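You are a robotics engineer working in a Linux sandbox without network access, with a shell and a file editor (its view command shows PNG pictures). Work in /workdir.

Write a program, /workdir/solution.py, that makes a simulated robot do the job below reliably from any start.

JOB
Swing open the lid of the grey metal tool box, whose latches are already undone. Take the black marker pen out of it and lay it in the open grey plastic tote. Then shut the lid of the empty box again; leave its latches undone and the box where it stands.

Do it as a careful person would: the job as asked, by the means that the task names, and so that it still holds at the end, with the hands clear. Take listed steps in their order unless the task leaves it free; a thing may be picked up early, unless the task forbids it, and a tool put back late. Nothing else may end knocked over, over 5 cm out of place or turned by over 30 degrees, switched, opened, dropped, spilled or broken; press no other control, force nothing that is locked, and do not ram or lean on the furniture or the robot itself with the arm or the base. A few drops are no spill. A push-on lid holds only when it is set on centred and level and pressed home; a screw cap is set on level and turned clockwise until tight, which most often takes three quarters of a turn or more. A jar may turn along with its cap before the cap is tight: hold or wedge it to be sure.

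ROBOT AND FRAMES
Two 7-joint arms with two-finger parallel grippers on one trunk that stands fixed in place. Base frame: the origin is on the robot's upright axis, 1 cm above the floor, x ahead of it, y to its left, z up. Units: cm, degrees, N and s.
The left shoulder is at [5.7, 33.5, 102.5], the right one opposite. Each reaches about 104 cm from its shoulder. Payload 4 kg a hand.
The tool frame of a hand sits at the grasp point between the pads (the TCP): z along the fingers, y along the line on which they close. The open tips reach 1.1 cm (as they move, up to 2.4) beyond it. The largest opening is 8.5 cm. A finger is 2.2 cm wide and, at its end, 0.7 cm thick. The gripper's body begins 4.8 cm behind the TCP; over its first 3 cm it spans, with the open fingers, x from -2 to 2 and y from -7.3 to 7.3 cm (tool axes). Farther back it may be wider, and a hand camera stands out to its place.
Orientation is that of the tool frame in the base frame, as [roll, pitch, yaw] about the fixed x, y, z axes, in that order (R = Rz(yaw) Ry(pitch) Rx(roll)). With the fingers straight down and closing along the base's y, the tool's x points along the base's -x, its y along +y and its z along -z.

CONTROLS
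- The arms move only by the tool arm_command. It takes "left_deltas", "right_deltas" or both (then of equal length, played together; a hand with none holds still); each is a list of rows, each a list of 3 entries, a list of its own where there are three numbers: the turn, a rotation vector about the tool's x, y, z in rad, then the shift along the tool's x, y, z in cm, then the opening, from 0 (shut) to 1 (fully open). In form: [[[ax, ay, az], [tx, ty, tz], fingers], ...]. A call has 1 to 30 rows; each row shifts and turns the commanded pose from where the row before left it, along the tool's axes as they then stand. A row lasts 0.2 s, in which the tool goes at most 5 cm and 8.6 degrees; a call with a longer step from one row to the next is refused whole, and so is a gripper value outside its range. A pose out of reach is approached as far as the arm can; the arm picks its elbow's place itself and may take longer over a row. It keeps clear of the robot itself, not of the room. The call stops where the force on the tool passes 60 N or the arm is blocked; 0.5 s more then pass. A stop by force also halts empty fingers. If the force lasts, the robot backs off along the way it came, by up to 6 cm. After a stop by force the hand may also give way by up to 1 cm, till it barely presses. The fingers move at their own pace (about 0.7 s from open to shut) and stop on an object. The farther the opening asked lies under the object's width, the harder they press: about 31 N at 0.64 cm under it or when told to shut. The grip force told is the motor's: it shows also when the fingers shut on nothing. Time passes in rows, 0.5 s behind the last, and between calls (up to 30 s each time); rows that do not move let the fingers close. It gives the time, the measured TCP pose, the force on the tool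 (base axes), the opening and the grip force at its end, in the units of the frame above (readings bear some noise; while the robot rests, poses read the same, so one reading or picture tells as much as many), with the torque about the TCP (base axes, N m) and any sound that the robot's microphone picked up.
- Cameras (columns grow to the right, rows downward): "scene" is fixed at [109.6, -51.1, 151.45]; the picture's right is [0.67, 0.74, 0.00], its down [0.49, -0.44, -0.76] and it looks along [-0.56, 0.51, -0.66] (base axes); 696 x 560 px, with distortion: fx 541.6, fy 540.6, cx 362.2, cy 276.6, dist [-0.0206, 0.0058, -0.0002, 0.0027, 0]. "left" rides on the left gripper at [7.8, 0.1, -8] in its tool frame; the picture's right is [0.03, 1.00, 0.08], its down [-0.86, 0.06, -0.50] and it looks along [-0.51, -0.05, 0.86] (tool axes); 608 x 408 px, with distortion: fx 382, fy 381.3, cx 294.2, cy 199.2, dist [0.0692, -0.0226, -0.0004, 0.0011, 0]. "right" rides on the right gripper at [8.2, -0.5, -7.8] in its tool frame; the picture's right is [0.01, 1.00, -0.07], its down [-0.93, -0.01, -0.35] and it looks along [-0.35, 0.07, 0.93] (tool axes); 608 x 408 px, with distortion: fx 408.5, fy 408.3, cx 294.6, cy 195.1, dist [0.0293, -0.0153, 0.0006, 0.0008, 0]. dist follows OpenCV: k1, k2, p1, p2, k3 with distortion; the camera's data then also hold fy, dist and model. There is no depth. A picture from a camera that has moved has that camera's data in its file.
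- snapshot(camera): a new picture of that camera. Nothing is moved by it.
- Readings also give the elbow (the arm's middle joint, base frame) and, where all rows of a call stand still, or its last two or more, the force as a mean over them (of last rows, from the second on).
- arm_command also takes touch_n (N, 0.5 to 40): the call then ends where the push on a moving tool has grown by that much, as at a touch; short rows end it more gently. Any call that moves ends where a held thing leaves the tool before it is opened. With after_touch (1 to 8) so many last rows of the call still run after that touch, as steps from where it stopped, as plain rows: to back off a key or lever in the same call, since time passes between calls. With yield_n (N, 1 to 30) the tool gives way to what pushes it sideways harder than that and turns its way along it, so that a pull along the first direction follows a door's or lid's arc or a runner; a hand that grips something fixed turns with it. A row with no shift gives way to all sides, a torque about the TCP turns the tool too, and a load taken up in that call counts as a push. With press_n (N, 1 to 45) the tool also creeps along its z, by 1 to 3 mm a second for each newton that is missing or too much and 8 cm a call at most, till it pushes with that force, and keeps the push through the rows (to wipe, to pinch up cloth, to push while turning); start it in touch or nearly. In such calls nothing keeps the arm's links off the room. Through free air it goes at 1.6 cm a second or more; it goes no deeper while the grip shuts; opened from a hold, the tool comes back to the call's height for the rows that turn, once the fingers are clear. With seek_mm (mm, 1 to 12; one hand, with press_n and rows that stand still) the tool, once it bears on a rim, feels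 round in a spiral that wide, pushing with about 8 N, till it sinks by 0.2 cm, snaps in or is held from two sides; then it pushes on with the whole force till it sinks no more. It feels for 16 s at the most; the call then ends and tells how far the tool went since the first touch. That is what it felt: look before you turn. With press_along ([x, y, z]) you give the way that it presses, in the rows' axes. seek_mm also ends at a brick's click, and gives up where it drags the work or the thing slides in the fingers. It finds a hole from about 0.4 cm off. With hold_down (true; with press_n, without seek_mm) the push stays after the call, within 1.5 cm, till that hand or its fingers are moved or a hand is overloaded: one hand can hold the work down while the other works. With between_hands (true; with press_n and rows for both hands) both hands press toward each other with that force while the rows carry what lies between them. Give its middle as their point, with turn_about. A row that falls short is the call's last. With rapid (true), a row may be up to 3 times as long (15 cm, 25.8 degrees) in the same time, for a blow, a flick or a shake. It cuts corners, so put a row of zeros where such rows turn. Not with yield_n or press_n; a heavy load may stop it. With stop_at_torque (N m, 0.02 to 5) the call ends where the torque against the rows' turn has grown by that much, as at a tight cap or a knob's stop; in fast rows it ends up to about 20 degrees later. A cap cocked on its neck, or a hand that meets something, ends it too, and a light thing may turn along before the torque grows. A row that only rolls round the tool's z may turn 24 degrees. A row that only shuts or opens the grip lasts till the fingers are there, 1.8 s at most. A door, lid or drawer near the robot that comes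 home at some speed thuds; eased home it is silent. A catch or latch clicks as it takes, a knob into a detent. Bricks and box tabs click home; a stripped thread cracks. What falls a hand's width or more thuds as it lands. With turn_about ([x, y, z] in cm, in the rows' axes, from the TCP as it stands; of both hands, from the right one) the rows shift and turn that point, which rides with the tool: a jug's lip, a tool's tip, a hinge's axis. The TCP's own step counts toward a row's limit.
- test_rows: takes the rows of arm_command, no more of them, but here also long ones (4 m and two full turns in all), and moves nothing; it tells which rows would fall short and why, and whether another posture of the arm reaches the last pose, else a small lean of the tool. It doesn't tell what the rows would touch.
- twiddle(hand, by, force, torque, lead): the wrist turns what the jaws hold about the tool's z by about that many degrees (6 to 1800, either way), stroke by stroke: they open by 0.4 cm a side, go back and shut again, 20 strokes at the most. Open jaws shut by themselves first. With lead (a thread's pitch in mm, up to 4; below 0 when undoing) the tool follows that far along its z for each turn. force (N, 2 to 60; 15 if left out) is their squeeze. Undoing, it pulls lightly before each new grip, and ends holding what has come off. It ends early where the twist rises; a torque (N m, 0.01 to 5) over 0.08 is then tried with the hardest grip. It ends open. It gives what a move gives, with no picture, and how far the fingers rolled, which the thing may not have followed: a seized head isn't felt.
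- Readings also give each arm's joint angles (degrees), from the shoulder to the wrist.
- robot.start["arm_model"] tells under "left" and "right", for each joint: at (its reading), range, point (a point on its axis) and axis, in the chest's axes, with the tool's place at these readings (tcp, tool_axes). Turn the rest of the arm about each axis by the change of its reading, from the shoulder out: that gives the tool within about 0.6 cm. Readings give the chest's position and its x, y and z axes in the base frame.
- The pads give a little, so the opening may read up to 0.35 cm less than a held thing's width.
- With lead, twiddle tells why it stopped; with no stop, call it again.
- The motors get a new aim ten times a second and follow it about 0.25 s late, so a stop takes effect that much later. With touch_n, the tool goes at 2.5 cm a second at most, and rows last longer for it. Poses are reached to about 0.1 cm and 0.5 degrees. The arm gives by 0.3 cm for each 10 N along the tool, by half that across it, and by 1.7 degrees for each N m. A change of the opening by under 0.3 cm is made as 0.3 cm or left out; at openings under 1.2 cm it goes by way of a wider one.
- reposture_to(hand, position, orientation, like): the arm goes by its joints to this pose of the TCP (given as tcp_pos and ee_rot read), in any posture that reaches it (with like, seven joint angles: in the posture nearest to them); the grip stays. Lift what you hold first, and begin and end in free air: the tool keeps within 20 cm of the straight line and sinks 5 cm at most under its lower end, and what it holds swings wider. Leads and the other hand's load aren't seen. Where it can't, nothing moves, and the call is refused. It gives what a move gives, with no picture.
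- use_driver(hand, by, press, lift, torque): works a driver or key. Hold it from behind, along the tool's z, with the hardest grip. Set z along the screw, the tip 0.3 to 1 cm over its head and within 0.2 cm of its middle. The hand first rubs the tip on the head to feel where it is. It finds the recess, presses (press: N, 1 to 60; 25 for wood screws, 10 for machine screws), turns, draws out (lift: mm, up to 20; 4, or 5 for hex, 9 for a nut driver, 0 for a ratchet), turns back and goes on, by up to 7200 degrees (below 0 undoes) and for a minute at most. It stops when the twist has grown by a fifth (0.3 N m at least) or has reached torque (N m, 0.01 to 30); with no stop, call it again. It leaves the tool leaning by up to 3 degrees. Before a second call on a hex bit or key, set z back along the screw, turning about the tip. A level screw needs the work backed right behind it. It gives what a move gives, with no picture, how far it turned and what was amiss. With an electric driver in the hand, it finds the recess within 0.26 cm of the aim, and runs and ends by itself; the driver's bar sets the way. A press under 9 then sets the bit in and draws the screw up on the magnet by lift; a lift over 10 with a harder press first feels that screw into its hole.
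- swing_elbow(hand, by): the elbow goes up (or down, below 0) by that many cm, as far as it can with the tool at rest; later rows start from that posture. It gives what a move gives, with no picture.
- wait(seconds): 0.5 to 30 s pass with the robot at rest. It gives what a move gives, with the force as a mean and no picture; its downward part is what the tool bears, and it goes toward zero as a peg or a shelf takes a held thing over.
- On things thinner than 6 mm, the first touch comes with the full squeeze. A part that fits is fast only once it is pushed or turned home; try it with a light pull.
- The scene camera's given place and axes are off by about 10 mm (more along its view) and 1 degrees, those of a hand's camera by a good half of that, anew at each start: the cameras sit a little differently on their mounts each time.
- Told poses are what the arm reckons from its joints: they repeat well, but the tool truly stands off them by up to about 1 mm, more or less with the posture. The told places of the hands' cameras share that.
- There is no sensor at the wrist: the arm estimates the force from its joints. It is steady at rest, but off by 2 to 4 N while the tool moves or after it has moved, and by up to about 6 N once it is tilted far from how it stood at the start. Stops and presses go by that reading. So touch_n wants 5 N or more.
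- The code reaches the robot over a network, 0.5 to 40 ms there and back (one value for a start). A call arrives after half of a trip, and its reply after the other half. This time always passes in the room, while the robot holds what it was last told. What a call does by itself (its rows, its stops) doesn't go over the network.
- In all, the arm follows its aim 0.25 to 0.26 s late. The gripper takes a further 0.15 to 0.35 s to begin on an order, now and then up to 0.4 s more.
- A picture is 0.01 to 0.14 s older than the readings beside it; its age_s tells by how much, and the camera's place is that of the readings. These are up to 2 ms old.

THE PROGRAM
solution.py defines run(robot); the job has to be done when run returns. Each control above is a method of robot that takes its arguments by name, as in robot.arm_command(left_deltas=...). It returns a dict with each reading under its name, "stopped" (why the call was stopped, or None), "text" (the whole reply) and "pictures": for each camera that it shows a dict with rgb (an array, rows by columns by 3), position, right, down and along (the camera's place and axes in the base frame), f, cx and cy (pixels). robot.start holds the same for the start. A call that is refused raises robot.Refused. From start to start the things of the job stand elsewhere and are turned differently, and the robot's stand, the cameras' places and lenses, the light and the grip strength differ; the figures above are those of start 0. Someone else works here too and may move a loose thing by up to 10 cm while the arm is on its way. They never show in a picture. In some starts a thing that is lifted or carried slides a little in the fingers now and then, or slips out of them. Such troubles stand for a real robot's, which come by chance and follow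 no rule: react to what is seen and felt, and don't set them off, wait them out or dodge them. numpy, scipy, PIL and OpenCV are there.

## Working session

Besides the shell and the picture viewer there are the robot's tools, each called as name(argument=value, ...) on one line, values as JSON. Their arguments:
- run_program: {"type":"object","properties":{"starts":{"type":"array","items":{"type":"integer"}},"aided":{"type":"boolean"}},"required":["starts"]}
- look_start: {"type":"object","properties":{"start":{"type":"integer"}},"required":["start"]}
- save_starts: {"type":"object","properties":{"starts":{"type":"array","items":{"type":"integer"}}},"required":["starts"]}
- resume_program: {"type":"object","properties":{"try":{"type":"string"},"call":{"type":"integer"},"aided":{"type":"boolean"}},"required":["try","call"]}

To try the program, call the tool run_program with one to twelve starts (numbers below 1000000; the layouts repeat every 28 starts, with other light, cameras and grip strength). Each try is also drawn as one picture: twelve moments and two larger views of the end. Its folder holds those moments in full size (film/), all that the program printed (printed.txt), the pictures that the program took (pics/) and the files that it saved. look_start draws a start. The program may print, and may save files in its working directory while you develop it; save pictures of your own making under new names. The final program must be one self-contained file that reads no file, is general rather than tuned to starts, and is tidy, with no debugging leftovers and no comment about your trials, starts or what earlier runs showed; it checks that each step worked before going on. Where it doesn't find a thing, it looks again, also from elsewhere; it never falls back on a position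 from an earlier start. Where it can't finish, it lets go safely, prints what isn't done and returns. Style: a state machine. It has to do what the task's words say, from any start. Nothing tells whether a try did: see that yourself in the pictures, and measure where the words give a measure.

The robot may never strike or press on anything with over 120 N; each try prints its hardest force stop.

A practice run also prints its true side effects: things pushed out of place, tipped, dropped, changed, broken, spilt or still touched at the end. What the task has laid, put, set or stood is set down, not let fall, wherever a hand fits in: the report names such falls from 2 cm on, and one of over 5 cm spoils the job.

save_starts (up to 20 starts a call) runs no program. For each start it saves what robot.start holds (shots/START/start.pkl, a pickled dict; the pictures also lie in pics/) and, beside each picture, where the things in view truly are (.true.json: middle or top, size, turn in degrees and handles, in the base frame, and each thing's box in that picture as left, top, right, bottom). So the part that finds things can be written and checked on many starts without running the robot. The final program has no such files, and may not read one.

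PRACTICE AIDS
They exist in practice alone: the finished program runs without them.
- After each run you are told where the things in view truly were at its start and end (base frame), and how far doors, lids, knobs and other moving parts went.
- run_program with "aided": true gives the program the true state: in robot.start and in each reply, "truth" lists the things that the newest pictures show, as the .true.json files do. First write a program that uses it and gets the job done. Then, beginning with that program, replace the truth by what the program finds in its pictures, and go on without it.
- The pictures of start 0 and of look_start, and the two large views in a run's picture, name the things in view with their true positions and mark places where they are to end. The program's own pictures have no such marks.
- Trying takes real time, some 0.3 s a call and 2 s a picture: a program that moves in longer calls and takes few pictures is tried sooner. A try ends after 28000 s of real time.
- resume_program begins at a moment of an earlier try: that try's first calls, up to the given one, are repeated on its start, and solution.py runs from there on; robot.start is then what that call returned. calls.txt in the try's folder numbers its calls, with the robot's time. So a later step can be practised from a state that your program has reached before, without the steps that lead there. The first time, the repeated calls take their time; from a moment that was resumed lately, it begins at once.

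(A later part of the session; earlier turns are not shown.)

```bash
cd /workdir && ls && cat build.sh && wc -l src/*.py dev/*.py && cat src/a_head.py src/b_models.py
```

```text
build.sh
dev
pics
runs
shots
solution.py
src
start0
#!/bin/bash
cd /workdir; cat src/*.py > solution.py; for f in "$@"; do cat dev/$f.py >> solution.py; done; python3 -c "import ast;ast.parse(open('solution.py').read())"; wc -l solution.py
   88 src/a_head.py
  134 src/b_models.py
  270 src/c_vision.py
  155 src/d_hand.py
  110 src/e_plan.py
  300 src/f_job.py
   38 dev/base.py
   18 dev/cam.py
   21 dev/e1.py
   19 dev/e2.py
   22 dev/e3.py
   67 dev/e4.py
    7 dev/e5.py
   54 dev/hook.py
   30 dev/lib.py
    9 dev/mont.py
   15 dev/summ.py
   17 dev/t1.py
   20 dev/t2.py
 1394 total
"""Open the tool box, move the marker pen from it into the tote, and shut the box again.

The left arm does the work and its camera does the looking. Box and tote are found by
fitting their edges to the pictures; views from several sides also give the error of the
camera's mount. The lid swings freely, so it is held by the two ends of its lifting lip
through the whole swing. Units: cm, degrees, N, s.
"""
from collections import Counter
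from dataclasses import dataclass, replace
from itertools import product

import cv2
import numpy as np
from scipy.optimize import least_squares
from scipy.spatial.transform import Rotation

# ----------------------------------------------------------------------------- geometry

X, Y, Z = np.eye(3)


def turn(axis, degrees):
    return Rotation.from_rotvec(np.radians(degrees) * axis).as_matrix()


def unit(v):
    v = np.asarray(v, float)
    return v / np.maximum(np.linalg.norm(v, axis=-1, keepdims=True), 1e-9)


def wrap(degrees, period=360):
    return (degrees + period / 2) % period - period / 2


def bearing(v):
    return np.degrees(np.arctan2(v[1], v[0]))


@dataclass(frozen=True)
class Place:
    """Where an upright thing stands, how it is turned, and its size against its model."""
    origin: np.ndarray
    yaw: float = 0.0
    scale: float = 1.0

    @property
    def axes(self):
        c, s = np.cos(np.radians(self.yaw)), np.sin(np.radians(self.yaw))
        return np.array([[c, -s, 0], [s, c, 0], [0, 0, 1]])

    def world(self, points):
        return self.origin + self.scale * np.asarray(points, float) @ self.axes.T

    def local(self, points):
        return (np.asarray(points, float) - self.origin) @ self.axes / self.scale

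    def changed(self, by):
        """The place after a change of (x, y, z, yaw, scale)."""
        return Place(self.origin + by[:3], self.yaw + by[3], self.scale + by[4])

    def apart(self, other, lever):
        """How far a point at `lever` from the origin moves at most between two places."""
        return (np.linalg.norm((self.origin - other.origin)[:2])
                + lever * np.radians(abs(wrap(self.yaw - other.yaw))))


@dataclass(frozen=True)
class Pose:
    """A hand's TCP and tool axes."""
    origin: np.ndarray
    axes: np.ndarray

    def world(self, points):
        return self.origin + np.asarray(points, float) @ self.axes.T

    def local(self, points):
        return (np.asarray(points, float) - self.origin) @ self.axes

    def shifted(self, by):
        return Pose(self.origin + by, self.axes)

    def drawn_back(self, by):
        return self.shifted(-by * self.axes[:, 2])

    def at_height(self, z):
        return self.shifted((z - self.origin[2]) * Z)


# ------------------------------------------------------------------------ shapes of things

@dataclass(frozen=True)
class Edge:
    """A straight edge of a model; `dark` points to its darker side where that is known."""
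    part: str
    start: tuple
    end: tuple
    samples: int
    dark: tuple = (0, 0, 0)


def rod_edges(part, start, end, radius, samples, eye, dark=1):
    """The two outlines of a round rod as seen from `eye`."""
    start, end = np.array(start, float), np.array(end, float)
    side = radius * unit(np.cross(end - start, eye - start))
    return [Edge(part, start + s, end + s, samples, -dark * unit(s)) for s in (side, -side)]


def frame_edges(part, front, back, half, z, corner, samples):
    """The sides of a level rectangle, without its corners."""
    return ([Edge(f"{part} {name}", (x, corner - half, z), (x, half - corner, z), samples[0])
             for name, x in (("front", front), ("back", back))]
            + [Edge(f"{part} {name}", (front + corner, y, z), (back - corner, y, z), samples[1])
               for name, y in (("left", half), ("right", -half))])


class Box:
    """Proportions of the tool box: origin mid-hinge, x from latches to hinge, z up."""
    FRONT, BACK, HALF = -19.75, -0.3, 20.0
    FOOT, FLOOR, RIM, TOP = -12.33, -11.95, 0.0, 4.1
    LIP_EDGE, LIP_HALF, LIP_TOP, LIP_UNDER = -21.2, 3.08, 3.3, 2.9
    BAR_X, BAR_Z, BAR_HALF, BAR_RADIUS = -10.03, 7.2, 6.1, 0.52
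    OPEN = 105.0

    @classmethod
    def shut_edges(cls, eye):
        edges = frame_edges("lid", cls.FRONT, cls.BACK, cls.HALF, cls.TOP, 0.5, (28, 20))
        edges += rod_edges("handle", (cls.BAR_X, 1.3 - cls.BAR_HALF, cls.BAR_Z),
                           (cls.BAR_X, cls.BAR_HALF - 1.3, cls.BAR_Z), cls.BAR_RADIUS, 14, eye)
        for y in (-cls.BAR_HALF, cls.BAR_HALF):
            if abs(unit(eye - (cls.BAR_X, y, cls.TOP))[0]) > 0.42:
                edges += rod_edges("handle", (cls.BAR_X, y, cls.TOP + 0.2),
                                   (cls.BAR_X, y, cls.TOP + 1.4), cls.BAR_RADIUS, 2, eye)
        if eye[0] < cls.FRONT + 0.3 * (eye[2] - cls.TOP):
            edges.append(Edge("lip", (cls.LIP_EDGE, 0.3 - cls.LIP_HALF, cls.LIP_TOP),
                              (cls.LIP_EDGE, cls.LIP_HALF - 0.3, cls.LIP_TOP), 8))
            edges += [Edge("lip end", (cls.LIP_EDGE + 0.25, y, cls.LIP_TOP),
                           (cls.LIP_EDGE + 1.05, y, cls.LIP_TOP), 3)
                      for y in (-cls.LIP_HALF, cls.LIP_HALF)]
        return edges + cls.front_edges(eye)

    @classmethod
    def open_edges(cls, eye):
        swung = turn(Y, cls.OPEN)

        def on_lid(part, start, end, samples):
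            return Edge(part, swung @ start, swung @ end, samples)

        edges = frame_edges("rim", cls.FRONT, cls.BACK, cls.HALF, cls.RIM, 0.5, (28, 20))
        edges += [on_lid("lid", (cls.FRONT, -cls.HALF, z), (cls.FRONT, cls.HALF, z), 28)
                  for z in (cls.RIM, cls.TOP)]
        edges += [on_lid("lid side", (cls.FRONT, y, cls.RIM), (cls.BACK, y, cls.RIM), 14)
                  for y in (-cls.HALF, cls.HALF)]
        if np.linalg.norm(eye - swung @ (cls.LIP_EDGE, 0, cls.LIP_TOP)) < 25:
            edges += [on_lid("lip", (cls.LIP_EDGE, 0.3 - cls.LIP_HALF, z),
                             (cls.LIP_EDGE, cls.LIP_HALF - 0.3, z), 8)
                      for z in (cls.LIP_TOP, cls.LIP_UNDER)]
            edges += [on_lid("lip end", (cls.LIP_EDGE, y, cls.LIP_UNDER),
                             (cls.LIP_EDGE, y, cls.LIP_TOP), 3)
                      for y in (-cls.LIP_HALF, cls.LIP_HALF)]
        return edges + cls.front_edges(eye)

    @classmethod
    def front_edges(cls, eye):
        if unit(eye - (cls.FRONT, 0, cls.FOOT))[0] > -0.08:
            return []
        return ([Edge("foot", (cls.FRONT, -cls.HALF, cls.FOOT), (cls.FRONT, cls.HALF, cls.FOOT), 14)]
                + [Edge("corner", (cls.FRONT, y, cls.FOOT + 1), (cls.FRONT, y, cls.RIM - 1), 5)
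                   for y in (-cls.HALF, cls.HALF)])


class Tote:
    """Proportions of the tote: origin in the middle of its rim, y along its length."""
    HALF_X, HALF_Y, RIM_WIDTH = 13.3, 17.75, 1.3
    FLOOR_X, FLOOR_Y = 11.0, 15.4
    HEIGHT, FLOOR = 11.9, 0.35

    @classmethod
    def edges(cls, eye):
        x, y, w = cls.HALF_X, cls.HALF_Y, cls.RIM_WIDTH
        inner = frame_edges("inner", w - x, x - w, y - w, 0, 2, (20, 16))
        inner = [replace(e, dark=-unit(np.add(e.start, e.end))) for e in inner]
        return frame_edges("outer", -x, x, y, -0.1, 3, (20, 16)) + inner


class Pads:
    """The fully open finger pads in the tool frame, as the hand's camera sees them."""
    SIDE, INNER, SEAM, OUTER, TIP, ROOT = 1.1, 4.27, 4.45, 5.03, 1.1, -2.65

    @classmethod
    def edges(cls, eye):
        x, tip, root, edges = cls.SIDE, cls.TIP, cls.ROOT, []
        for s in (-1, 1):
            inner, seam, outer = s * cls.INNER, s * cls.SEAM, s * cls.OUTER
            edges += [Edge("pad", (-x, inner, tip - 0.7), (-x, inner, tip - 2.6), 10, (0, s, 0)),
                      Edge("pad", (-0.6, inner, tip), (0.7, inner, tip), 8, (0, s, 0)),
                      Edge("tip", (x, inner + 0.2 * s, tip - 0.15), (x, outer - 0.2 * s, tip - 0.15), 6, (0, 0, -1)),
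                      Edge("seam", (x, seam, tip - 0.6), (x, seam, root + 0.3), 10, (0, -s, 0)),
                      Edge("back", (x, outer, tip - 1.6), (x, outer, root + 0.3), 6, (0, s, 0))]
        return edges


@dataclass(frozen=True)
class Marker:
    """The pen's middle and the way to its cap; its barrel is white, cap and end plug are black."""
    middle: np.ndarray
    axis: np.ndarray
    HALF, RADIUS, CAP_FROM, PLUG_TO = 6.75, 0.87, 2.0, -5.95

    def points(self):
        return self.middle + np.linspace(-1, 1, 9)[:, None] * (self.HALF - self.RADIUS) * self.axis

    @classmethod
    def edges(cls, eye):
        edges = rod_edges("cap", (cls.CAP_FROM + 0.3, 0, 0), (cls.HALF - 0.6, 0, 0), cls.RADIUS, 8, eye)
        edges += rod_edges("barrel", (cls.PLUG_TO + 0.3, 0, 0), (cls.CAP_FROM - 0.3, 0, 0),
                           cls.RADIUS - 0.07, 12, eye, dark=-1)
        near = 0.9 * cls.RADIUS * unit(eye * (0, 1, 1))
        side = 0.35 * unit(np.cross(near, X))
        return edges + [Edge("band", x * X + near - side, x * X + near + side, 4, np.sign(x) * X)
                        for x in (cls.CAP_FROM, cls.PLUG_TO)]
```

```bash
cd /workdir && cat src/c_vision.py
```

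```text
# ------------------------------------------------------------------------------- vision

MOUNT_PLAY = np.array([0.5, 0.5, 0.7, 0.6, 0.6, 0.6])
POSE_PLAY = np.array([0.06, 0.06, 0.06, 0.12, 0.12, 0.12])
UNKNOWN = np.array([3, 3, 1, 5, 0.05])
SLIDING = np.array([3, 3, 0.02, 5, 0.0005])


class Shot:
    """An undistorted picture with its camera, and the pose of the hand that carries it."""
    DIRECTIONS = 16

    def __init__(self, picture, mount=None, hand=None, hidden=()):
        self.picture, self.hand = picture, hand
        self.lens = np.array([[picture["f"], 0, picture["cx"]],
                              [0, picture.get("fy", picture["f"]), picture["cy"]], [0, 0, 1.0]])
        self.told_eye = np.array(picture["position"], float)
        self.told_axes = Rotation.from_matrix(
            np.array([picture["right"], picture["down"], picture["along"]], float).T).as_matrix()
        self.correct(np.zeros(6) if mount is None else mount)
        rgb = np.asarray(picture["rgb"], np.float32)
        maps = cv2.initUndistortRectifyMap(self.lens, np.array(picture.get("dist", np.zeros(5)), float),
                                           None, self.lens, rgb.shape[1::-1], cv2.CV_32FC1)
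        rgb = cv2.remap(rgb, *maps, cv2.INTER_LINEAR, borderMode=cv2.BORDER_REPLICATE)
        self.rgb = cv2.GaussianBlur(rgb, (0, 0), 0.6)
        self.tone = np.log(self.rgb.mean(axis=2) + 8)
        clear = cv2.remap(np.ones(rgb.shape[:2], np.uint8), *maps, cv2.INTER_NEAREST)
        clear = cv2.erode(clear, np.ones((7, 7), np.uint8), borderValue=0)
        for points in hidden:
            outline = self.project(hand.world(points)).astype(np.int32)
            cv2.fillConvexPoly(clear, cv2.convexHull(outline), 0)
        self.clear = clear.astype(np.float32)

    def correct(self, error):
        """Correct the camera's told place by a shift and a turn in its own axes."""
        self.eye = self.told_eye + self.told_axes @ error[:3]
        self.axes = self.told_axes @ cv2.Rodrigues(np.radians(error[3:]))[0]

    def project(self, points):
        p = (points - self.eye) @ self.axes
        return p[..., :2] / np.maximum(p[..., 2:], 0.5) * self.lens.diagonal()[:2] + self.lens[:2, 2]

    @staticmethod
    def read(image, pixels):
        flat = np.clip(pixels, -9, 9999).astype(np.float32).reshape(len(pixels), -1, 2)
        return cv2.remap(image, flat, None, cv2.INTER_LINEAR).reshape(pixels.shape[:-1] + image.shape[2:])

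    def edge_maps(self, slack):
        """For each direction, how surely an edge lies within `slack` pixels: first the
        maps for edges that brighten that way, then those for edges of either sign."""
        tone = cv2.GaussianBlur(self.tone, (0, 0), 0.9)
        gx, gy = (cv2.Sobel(tone, cv2.CV_32F, *order) / 8 for order in ((1, 0), (0, 1)))
        size, angle = np.hypot(gx, gy), np.arctan2(gy, gx)
        sure = np.clip((size - 1.5 * np.median(size)) / 0.03, 0, 1)
        sure *= size / (cv2.dilate(size, np.ones((3, 3), np.uint8)) + 1e-6)
        disc = cv2.getStructuringElement(cv2.MORPH_ELLIPSE, (2 * slack + 1,) * 2)
        signed = np.array([
            cv2.dilate(sure * np.maximum(np.cos(angle - 2 * np.pi * k / self.DIRECTIONS), 0) ** 12, disc)
            for k in range(self.DIRECTIONS)])
        maps = np.concatenate([signed, np.maximum(signed, np.roll(signed, self.DIRECTIONS // 2, 0))])
        maps[:, self.clear == 0] = 0.3
        return maps


class Outline:
    """Points along a model's edges as one shot sees them, and the pixels matched to them."""

    def __init__(self, shot, model, place):
        edges = model(place.local(shot.eye))
        counts = [e.samples for e in edges]
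        self.shot = shot
        self.parts = np.repeat([e.part for e in edges], counts)
        self.points = np.concatenate([np.linspace(e.start, e.end, 2 * e.samples + 1)[1::2] for e in edges])
        along = np.repeat([unit(np.subtract(e.end, e.start)) for e in edges], counts, axis=0)
        dark = np.repeat([e.dark for e in edges], counts, axis=0)
        self.pixels = shot.project(place.world(self.points))
        self.along = unit(shot.project(place.world(self.points + 0.1 * along)) - self.pixels)
        self.across = self.along[:, ::-1] * (-1, 1)
        to_dark = shot.project(place.world(self.points + 0.1 * dark)) - self.pixels
        self.sign = -np.sign((to_dark * self.across).sum(axis=1)) * dark.any(axis=1)
        self.visible = shot.read(shot.clear, self.pixels) > 0.99
        self.found = np.zeros(len(self.points), bool)

    def scores(self, maps, place, shifts):
        """How well the outline lies on the edge maps for each of many shifts of its place."""
        shot, sign, across = self.shot, self.sign[::2], self.across[::2]
        angle = np.arctan2(across[:, 1], across[:, 0]) + np.pi * (sign < 0)
        layer = np.rint(angle / (2 * np.pi) * shot.DIRECTIONS).astype(int) % shot.DIRECTIONS
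        layer += shot.DIRECTIONS * (sign == 0)
        to_image = shot.axes @ shot.lens.T
        points = ((place.world(self.points[::2]) - shot.eye) @ to_image).astype(np.float32)
        shifts = (shifts @ to_image).astype(np.float32)
        u, v, depth = (points[:, k] + shifts[:, k, None] for k in range(3))
        depth = np.maximum(depth, 1)
        columns = np.clip(u / depth + 0.5, 0, maps.shape[2] - 1).astype(int)
        rows = np.clip(v / depth + 0.5, 0, maps.shape[1] - 1).astype(int)
        return maps[layer, rows, columns].mean(axis=1)

    def match(self, reach):
        """Move each pixel across its edge to the likeliest edge within `reach` pixels."""
        steps = np.arange(-reach - 1.5, reach + 1.6, 0.5)
        grid = (self.pixels[:, None, None] + steps[:, None, None] * self.across[:, None, None]
                + np.arange(-3, 4)[:, None] * self.along[:, None, None])
        profile = self.shot.read(self.shot.rgb, grid).mean(axis=2)
        slope = (profile[:, 4:] - profile[:, :-4]) / 2
        size = np.where(self.sign[:, None] == 0, np.sqrt((slope ** 2).mean(axis=2)),
                        self.sign[:, None] * slope.mean(axis=2))
        before, here, after = size[:, :-2], size[:, 1:-1], size[:, 2:]
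        contrast = here / (profile[:, 3:-3].mean(axis=2) + 8)
        merit = np.where((here > before) & (here >= after) & (contrast > 0.014),
                         np.sqrt(np.clip(contrast, 0, 0.08)) * np.exp(-(steps[3:-3] / reach) ** 2), 0)
        best = np.arange(len(merit)), merit.argmax(axis=1)
        bend = np.minimum(before[best] - 2 * here[best] + after[best], -1e-6)
        offset = steps[3:-3][best[1]] + np.clip(0.25 * (before[best] - after[best]) / bend, -0.5, 0.5)
        self.found = self.visible & (merit[best] > 0)
        self.pixels = self.pixels + offset[:, None] * self.across
        return self

    def misfit(self, place):
        offset = self.shot.project(place.world(self.points[self.found])) - self.pixels[self.found]
        return (offset * self.across[self.found]).sum(axis=1)

    def support(self, part=""):
        """The share of a part's visible points at which an edge was found."""
        chosen = self.visible & np.char.startswith(self.parts, part)
        return self.found[chosen].mean() if chosen.sum() >= 3 else 0.0


def soften(pixels):
    """Residuals whose squares grow only slowly for stray matches."""
    return np.sign(pixels) * np.sqrt(np.log1p((pixels / 0.8) ** 2))


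def refine(shot, model, place, freedom, reaches=(6, 3, 2)):
    """Fit a place to one shot; it may change by about `freedom` in (x, y, z, yaw, scale)."""
    change = np.zeros(5)
    for reach in reaches:
        outline = Outline(shot, model, place.changed(change * freedom)).match(reach)
        change = least_squares(lambda v: np.append(soften(outline.misfit(place.changed(v * freedom))), v),
                               change, method="lm", max_nfev=200).x
    return place.changed(change * freedom)


def search(shot, model, near, span, yaw_span, scales, freedom):
    """The best place of a model within `span` cm and `yaw_span` degrees of `near`, with its outline."""
    maps = shot.edge_maps(max(2, round(0.5 * shot.lens[0, 0] / np.linalg.norm(near.origin - shot.eye))))
    steps = np.arange(-span, span + 0.1, 1.0)
    shifts = np.array([(x, y, 0) for x in steps for y in steps])
    guesses = []
    for yaw, scale in product(np.arange(-yaw_span, yaw_span + 0.1, 3.0), scales):
        place = Place(near.origin, near.yaw + yaw, scale)
        score = Outline(shot, model, place).scores(maps, place, shifts)
        guesses.append((score.max(), replace(place, origin=near.origin + shifts[score.argmax()])))
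    guesses.sort(key=lambda guess: -guess[0])
    places = [refine(shot, model, place, freedom) for _, place in guesses[:10]]
    fits = [(place, Outline(shot, model, place).match(1.5)) for place in places]
    return max(fits, key=lambda fit: np.where(fit[1].visible, fit[1].found, 0.5).mean())


def find_pads(shots):
    """The outline of the open pads in a blend of some shots, where only they stay dark and sharp."""
    mean = np.mean([np.asarray(shot.picture["rgb"], float) ** 3 for shot in shots], axis=0) ** (1 / 3)
    shot = Shot({**shots[-1].picture, "rgb": mean}, hand=shots[-1].hand)
    across, along = np.arange(-2.0, 2.01, 0.07), np.arange(-2.1, 2.11, 0.15)
    shifts = np.stack(np.meshgrid(across, across, along), axis=-1).reshape(-1, 3)
    score = Outline(shot, Pads.edges, shot.hand).scores(shot.edge_maps(2), shot.hand, -shifts @ shot.axes.T)
    error = np.append(shifts[score.argmax()], np.zeros(3))

    def residuals(v):
        shot.correct(v)
        return np.append(soften(outline.misfit(shot.hand)), v / MOUNT_PLAY)

    for reach in (5, 3, 2):
        shot.correct(error)
        outline = Outline(shot, Pads.edges, shot.hand).match(reach)
        error = least_squares(residuals, error, method="lm", max_nfev=200).x
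    return outline


def calibrate(outlines, pads, place):
    """Fit the camera's mount error and a thing's place to its outlines in several shots.
    Each shot's hand pose may be a little off too."""
    def errors(v):
        mount, slips = v[5:11] * MOUNT_PLAY, v[11:].reshape(-1, 6) * POSE_PLAY
        return place.changed(v[:5] * UNKNOWN), mount, slips

    def residuals(v):
        fitted, mount, slips = errors(v)
        pads.shot.correct(mount)
        for outline, slip in zip(outlines, slips):
            outline.shot.correct(mount + slip)
        pixels = [outline.misfit(fitted) for outline in outlines] + [pads.misfit(pads.shot.hand)]
        return np.append(loss(np.concatenate(pixels)), v)

    best = np.zeros(11 + 6 * len(outlines))
    for loss in (np.asarray, soften):
        best = least_squares(residuals, best, method="lm", max_nfev=2000).x
    misfit = np.abs(residuals(best)[-6 * len(outlines):]).max()
    return *errors(best)[:2], misfit


def level_grid(place, half_x, half_y, cell):
    """Points of a level grid round a place, rows along its y and columns along its x."""
    x, y = np.meshgrid(np.arange(-half_x, half_x, cell), np.arange(-half_y, half_y, cell))
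    return place.world(np.stack([x, y, np.zeros_like(x)], axis=-1))


def spot_marker(shot, centre, radius, allowed):
    """The likeliest level pen within `radius` of `centre`, at its height, and its score."""
    cell, best = 0.25, (-np.inf, None)
    for heading in range(0, 180, 5):
        grid = level_grid(Place(centre, heading), radius + Marker.HALF, radius + 3, cell)
        tone = shot.read(shot.tone, shot.project(grid))
        seen = cv2.blur(shot.read(shot.clear, shot.project(grid)), (round(12 / cell), 5)) > 0.9
        strip, dot = cv2.blur(tone, (13, 3)), cv2.blur(tone, (3, 3))
        usable = seen & allowed(grid)
        for way in (1, -1):
            def at(image, along, across=0.0):
                return np.roll(image, (-round(across / cell), -round(way * along / cell)), (0, 1))

            cap, barrel = at(strip, 4.3), np.minimum(at(strip, 0), at(strip, -4))
            beside_cap = np.minimum(at(strip, 4.3, -1.8), at(strip, 4.3, 1.8))
            beside_barrel = np.maximum(at(strip, -2, -1.5), at(strip, -2, 1.5))
            score = (np.minimum(np.minimum(barrel - cap, at(dot, 1.25) - at(dot, 2.75)), 1.2)
                     + np.minimum(beside_cap - cap, 0.6) + np.minimum(barrel - beside_barrel, 0.6)
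                     + 0.5 * np.minimum(at(dot, -5.25) - at(dot, -6.35), 0.8)
                     + 0.4 * (2 * barrel - 2 * cap + beside_cap - beside_barrel))
            score[~usable] = -np.inf
            if score.max() > best[0]:
                index = np.unravel_index(score.argmax(), score.shape)
                best = score.max(), Place(grid[index], heading + 90 * (1 - way))
    return best


def find_marker(shot, centre, radius, allowed=lambda points: True):
    """The pen if it lies near `centre` at that height where `allowed`, else None."""
    score, place = spot_marker(shot, centre, radius, allowed)
    if score < 1.8:
        return None
    reach = 0.6 * shot.lens[0, 0] / np.linalg.norm(place.origin - shot.eye)
    place = refine(shot, Marker.edges, place, np.array([0.5, 0.5, 0.02, 5, 0.03]), (reach, reach, reach / 2))
    outline = Outline(shot, Marker.edges, place).match(max(1.5, reach / 3))
    if min(outline.support("cap"), outline.support("band"), outline.support()) < 0.6:
        return None
    return Marker(place.origin, place.axes[:, 0])


def find_clutter(shot, tote, floor_z):
    """Things in the tote, as obstacles in its frame. A long patch on its floor is a tool
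    lying flat; a short one may be a tool standing on its end."""
    floor = replace(tote, origin=np.append(tote.origin[:2], floor_z + 0.5))
    grid = level_grid(floor, Tote.FLOOR_X + 2, Tote.FLOOR_Y + 2, 0.25)
    local = tote.local(grid).astype(np.float32)
    tone = cv2.GaussianBlur(shot.read(shot.tone, shot.project(grid)), (0, 0), 0.5)
    smooth = cv2.medianBlur(np.clip((tone - 2) * 70, 0, 255).astype(np.uint8), 17) / 70 + 2
    to_walls = (Tote.FLOOR_X, Tote.FLOOR_Y) - np.abs(local[..., :2])
    inside = (to_walls.min(axis=-1) > 0.3) & (to_walls.sum(axis=-1) > 3.5)
    odd = np.abs(tone - smooth) * inside * (shot.read(shot.clear, shot.project(grid)) > 0.99)
    patches = cv2.morphologyEx((odd > 0.1).astype(np.uint8), cv2.MORPH_CLOSE, np.ones((7, 7), np.uint8))
    count, labels = cv2.connectedComponents(patches)
    clutter = []
    for patch in (labels == k for k in range(1, count)):
        if (odd[patch] > 0.2).sum() >= 5:
            middle, size, angle = cv2.minAreaRect(local[patch][:, :2].copy())
            height = 5.0 if max(size) > 12 else 21.0
            clutter.append((Pose(np.append(middle, local[0, 0, 2] + height / 2), turn(Z, angle)),
                            np.append(size, height) / 2))
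    return clutter
```

```bash
cd /workdir && cat src/d_hand.py src/e_plan.py
```

```text
# ------------------------------------------------------------------------------ the arms

MAX_OPENING = 8.5
WRIST_TO_TCP = 31.0
WRIST_REACH = (27.0, 70.5)


def tip_reach(opening):
    """How far the finger tips reach beyond the TCP; their links swing them out as they close."""
    return 1.1 + np.sqrt(5.71 ** 2 - (opening / 2 - 0.52) ** 2) - 4.32


def finger_blocks(opening, margin):
    """Low and high corners, in the tool frame, of boxes round the pads and finger links."""
    tip, half = tip_reach(opening), opening / 2
    blocks = [((-1.1, half, tip - 1.2), (1.1, half + 0.9, tip)),
              ((-1.1, half, tip - 3.8), (1.1, half + 1.6, tip - 1.2)),
              ((-1.9, half, -7.0), (1.9, half + 3.3, tip - 3.8))]
    blocks = [np.array(block) + [[-margin], [margin]] for block in blocks]
    return blocks + [block * (1, -1, 1) for block in blocks]


def corners(block):
    return np.array(list(product(*block.T)))


def hand_axes(heading, pitch, roll=0.0):
    """Fingers down with the camera towards `heading`, then pitched so that they point that way."""
    return turn(Z, heading) @ turn(X, roll) @ turn(Y, -pitch) @ np.diag([1.0, -1, -1])


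class Arm:
    """One arm with its camera; it turns poses in the base frame into rows."""
    MAX_ROWS = 30

    def __init__(self, robot, side):
        self.robot, self.side, self.reply = robot, side, robot.start
        self.aim, self.opening_asked = self.pose, MAX_OPENING
        model, start = robot.start["arm_model"][side], Shot(robot.start["pictures"][side])
        self.shoulder = robot.start["chest position"] + model["point"][1] @ np.array(robot.start["chest axes"])
        self.roll_sign = np.sign(np.dot(model["axis"][6], model["tool_axes"][2]))
        self.camera = Pose(self.aim.local(start.eye), self.aim.axes.T @ start.axes)
        self.mount = None

    def read(self, name):
        return self.reply[f"{self.side}_{name}"]

    @property
    def pose(self):
        return Pose(np.array(self.read("tcp_pos"), float),
                    Rotation.from_euler("xyz", self.read("ee_rot"), degrees=True).as_matrix())

    @property
    def opening(self):
        return self.read("gripper_width")

    def wrist(self, pose):
        return pose.drawn_back(WRIST_TO_TCP).origin - self.shoulder

    def within_reach(self, pose):
        return WRIST_REACH[0] < np.linalg.norm(self.wrist(pose)) < WRIST_REACH[1]

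    def spheres(self, opening):
        """Rows of (x, y, z, radius) that cover hand, camera and wrist in the tool frame."""
        tip, half, share = tip_reach(opening), opening / 2, opening / MAX_OPENING
        joint = np.array([0, half + 2.1, tip - 5.3, 1.5])
        knuckle = np.array([0, 5.1 + 0.7 * share, -6.4 - 2.3 * share, 1.5])
        side = np.array([(x, half + 0.4, tip - z, 0.5) for x in (-0.7, 0, 0.7) for z in (0.4, 1.2, 2.0)]
                        + [(0, half + 0.9, tip - 2.8, 1.2), (0, half + 1.5, tip - 4.2, 1.5), joint,
                           (joint + knuckle) / 2, knuckle, (0, 1, -9, 3.9), (5.5, 2.2, -17, 3.0)])
        middle = [(0, 0, -z, 4.7) for z in range(13, 34, 3)]
        middle += [(*self.camera.world((0, 0, -1.2)), 3.2), (5, 0, -10, 2.5)]
        return np.vstack([side, side * (1, -1, 1, 1), middle])

    def rows(self, poses, step, turn_step):
        rows, here, fingers = [], self.aim, self.opening_asked / MAX_OPENING
        for there in poses:
            spin = Rotation.from_matrix(here.axes.T @ there.axes).as_rotvec()
            shift = there.origin - here.origin
            count = int(max(np.linalg.norm(shift) / step, np.degrees(np.linalg.norm(spin)) / turn_step)) + 1
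            for k in range(count):
                axes = here.axes @ Rotation.from_rotvec(spin * k / count).as_matrix()
                rows.append([(spin / count).tolist(), (shift / count @ axes).tolist(), fingers])
            here = there
        return rows

    def can_follow(self, poses):
        reply = self.robot.test_rows(**{f"{self.side}_deltas": self.rows(poses, 100, 100)})
        return f"{self.side} hand would fall short" not in reply

    def move(self, poses, step=4.0, **options):
        """Pass through the poses; False if the arm was stopped or fell short."""
        rows = self.rows(poses, step, 8.0)
        for first in range(0, len(rows), self.MAX_ROWS):
            self.reply = self.robot.arm_command(
                **{f"{self.side}_deltas": rows[first:first + self.MAX_ROWS]}, **options)
            if self.reply["stopped"] or "out of reach" in self.reply["text"]:
                self.aim = self.pose
                return False
        arrived = np.linalg.norm(self.pose.origin - poses[-1].origin) < 1.5
        self.aim = poses[-1] if arrived else self.pose
        return arrived

    def way_to(self, start, end):
        """Poses along the straight line, rolling round the way that the last joint has room for."""
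        lean = Rotation.align_vectors(end.axes[:, 2], start.axes[:, 2])[0]
        roll = np.degrees(Rotation.from_matrix((lean.as_matrix() @ start.axes).T @ end.axes).as_rotvec()[2])
        swing = wrap(bearing(self.wrist(end)) - bearing(self.wrist(start)))
        last_joint = self.roll_sign * self.read("joint angles")[6] + roll + swing
        roll += wrap(last_joint) - last_joint
        return [Pose(start.origin + t * (end.origin - start.origin),
                     (lean ** t).as_matrix() @ start.axes @ turn(Z, t * roll)) for t in np.linspace(0, 1, 7)]

    def travel(self, target, step=4.0):
        """Go through free air: up, across and down, or by the joints where rows can't get there."""
        height = max(self.aim.origin[2], target.origin[2])
        start, end = self.aim.at_height(height), target.at_height(height)
        for path in (self.way_to(start, end) + [target], self.way_to(self.aim, target)):
            if self.can_follow(path):
                return self.move(path, step)
        return self.reposture(target)

    def reposture(self, target):
        """Reach a pose in free air with the elbow up and the joints well inside their ranges."""
        angles = Rotation.from_matrix(target.axes).as_euler("xyz", degrees=True)
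        try:
            self.reply = self.robot.reposture_to(hand=self.side, position=target.origin.tolist(),
                                                 orientation=angles.tolist(), like=[0, 30, -40, 80, 30, 60, 0])
        except self.robot.Refused:
            return False
        self.aim = self.pose
        return not self.reply["stopped"]

    def grip(self, opening):
        self.opening_asked = float(opening)
        self.move([self.aim] * 2)
        return self.opening

    def viewing(self, eye, at, heading):
        """The hand pose whose camera looks from `eye` to `at`, the picture's top towards `heading`."""
        along = unit(np.subtract(at, eye))
        right = unit(np.cross(along, turn(Z, heading) @ X))
        axes = np.column_stack([right, np.cross(along, right), along]) @ self.camera.axes.T
        return Pose(eye - axes @ self.camera.origin, axes)

    def shoot(self, held=None):
        """A picture with the arm at rest; `held` is the pen in the tool frame, to be masked out."""
        self.reply = self.robot.wait(seconds=0.5)
        picture = self.robot.snapshot(camera=self.side)["pictures"][self.side]
        hidden = [corners(b) for b in finger_blocks(self.opening, 0.7 if self.mount is None else 0.15)]
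        if held:
            hidden.append((held.points()[:, None] + corners(np.outer((-1.2, 1.2), (1, 1, 1)))).reshape(-1, 3))
        return Shot(picture, self.mount, self.pose, hidden)


# ------------------------------------------------------------------------------ planning

LIP_BITE = 0.38
PAD_BITE = 0.35
SHUT_PITCH = 36.0
PEN_WIDTH = (1.25, 2.35)
RELEASE_OPENING = 3.2


def block(frame, low, high, scale=1.0):
    """An obstacle, as its centre's pose and half its size, from two corners in a frame."""
    low, high = scale * np.array(low, float), scale * np.array(high, float)
    return Pose(frame.origin + frame.axes @ (low + high) / 2, frame.axes), np.abs(high - low) / 2


def walls(place, front, back, half, thickness, bottom):
    spans = [((front, -half), (front + thickness, half)), ((back - thickness, -half), (back, half)),
             ((front, -half), (back, thickness - half)), ((front, half - thickness), (back, half))]
    return [block(place, (*low, bottom), (*high, 0.3), place.scale) for low, high in spans]


def open_box_obstacles(box):
    lid = Pose(box.origin, box.axes @ turn(Y, Box.OPEN))
    return walls(box, Box.FRONT, Box.BACK, Box.HALF, 0.4, Box.FOOT) + [
        block(lid, (Box.LIP_EDGE, -Box.HALF, Box.RIM), (Box.BACK, Box.HALF, Box.BAR_Z), box.scale),
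        block(box, (Box.FRONT - 2, -14, -5), (Box.FRONT, 14, Box.RIM), box.scale)]


def tote_obstacles(tote, clutter):
    return walls(tote, -Tote.HALF_X, Tote.HALF_X, Tote.HALF_Y, Tote.HALF_X - Tote.FLOOR_X, -Tote.HEIGHT) + [
        (Pose(tote.world(pose.origin), tote.axes @ pose.axes), tote.scale * half) for pose, half in clutter]


def clearance(poses, spheres, obstacles):
    """The least gap between any obstacle and the hand's spheres at any of the poses."""
    centres = np.array([pose.world(spheres[:, :3]) for pose in poses])
    beyond = np.array([np.abs(frame.local(centres)) - half for frame, half in obstacles])
    distance = np.linalg.norm(np.maximum(beyond, 0), axis=-1) + np.minimum(beyond.max(axis=-1), 0)
    return (distance - spheres[:, 3]).min()


def shaft(pose, height):
    """Poses straight up from a pose to a height."""
    return [pose.at_height(z) for z in np.linspace(pose.origin[2], height, 7)]


def lip_pose(arm, box, angle):
    """The hand pose that pinches the lip's ends at a lid angle. The hand can't turn with the
    lid all the way, so the lip pivots between the very tips of the pads."""
    def pinch(angle, pitch):
        axes = hand_axes(box.yaw, pitch)
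        pivot = box.world(turn(Y, angle) @ (Box.LIP_EDGE + LIP_BITE, 0, (Box.LIP_TOP + Box.LIP_UNDER) / 2))
        return Pose(pivot, axes).drawn_back(tip_reach(2 * Box.LIP_HALF * box.scale) - PAD_BITE)

    shut_pitch = next((p for p in np.arange(SHUT_PITCH, 20, -1) if arm.within_reach(pinch(0, p))), 20)
    open_pitch = next((p for p in range(18, 55) if arm.within_reach(pinch(Box.OPEN, p))), 55)
    return pinch(angle, shut_pitch + (open_pitch - shut_pitch) * angle / Box.OPEN)


def plan_grasp(arm, pen, obstacles, height, wanted_pitch):
    """The best hand pose and opening for taking the lying pen, or None if the hand has no room."""
    best = (-np.inf, None)
    for opening in (4.4, 3.0):
        spheres = arm.spheres(opening)
        for side, pitch, roll, offset in product((1, -1), {wanted_pitch, -20, -10, 0, 10, 20, 30},
                                                 (0, -6, 6, -12, 12), (0, -1.5, -3, -4.5, 3.5, 5)):
            axes = hand_axes(bearing(side * pen.axis), pitch, roll)
            corner_drop = 1.1 * abs(axes[2, 0]) + (Marker.RADIUS + 1.0) * abs(axes[2, 1])
            depth = (Marker.RADIUS - 0.1 - corner_drop) / -axes[2, 2]
            pose = Pose(pen.middle + offset * pen.axis, axes).drawn_back(tip_reach(2 * Marker.RADIUS) - depth)
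            if depth < 0.2 or not (arm.within_reach(pose) and arm.within_reach(pose.at_height(height))):
                continue
            room = clearance(shaft(pose, height), spheres, obstacles)
            merit = (2 * min(room, 1.0) + 0.3 * opening - 0.06 * abs(pitch - wanted_pitch) - 0.08 * abs(roll)
                     - 0.2 * abs(offset) - 0.4 * axes[1, 0])
            if room > 0.1 and merit > best[0]:
                best = merit, (pose, opening)
    return best[1]


def plan_laying(arm, held, tote, floor_z, obstacles, height):
    """The merit and the hand pose of the best way to lay the held pen on the tote's floor."""
    pen = np.column_stack([held.points(), np.full(len(held.points()), Marker.RADIUS)])
    spheres = np.vstack([arm.spheres(RELEASE_OPENING), pen])
    forward = held.axis * np.sign(held.axis[0])
    pitch = np.degrees(np.arctan2(forward[2], forward[0]))
    best = (-np.inf, None)
    for heading, roll in product(range(-150, 121, 15), (0, -5, 5)):
        axes = hand_axes(tote.yaw + heading, pitch, roll)
        for x, y in product(np.arange(-4.5, 4.6, 1.5), np.arange(-8, 10.1, 2)):
            spot = np.append(tote.world((x, y, 0))[:2], floor_z + Marker.RADIUS)
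            pose = Pose(spot - axes @ held.middle, axes)
            if not (arm.within_reach(pose) and arm.within_reach(pose.at_height(height))):
                continue
            room = clearance(shaft(pose, height), spheres, obstacles)
            merit = min(room, 3.5) - 0.06 * abs(roll) - 0.05 * np.hypot(x, y) - 0.006 * abs(heading + 90)
            if room > 0.3 and merit > best[0]:
                best = merit, pose
    return best


def best_pitch(arm, tote, floor_z, obstacles, height):
    """The hand's pitch on the pen that suits laying it: upright holds best, pitched reaches farther."""
    def merit(pitch):
        held = Marker(2.0 * Z, hand_axes(0, pitch).T @ X)
        return plan_laying(arm, held, tote, floor_z, obstacles, height)[0] - 0.03 * pitch

    return max((22, 16, 10, 28), key=merit)
```

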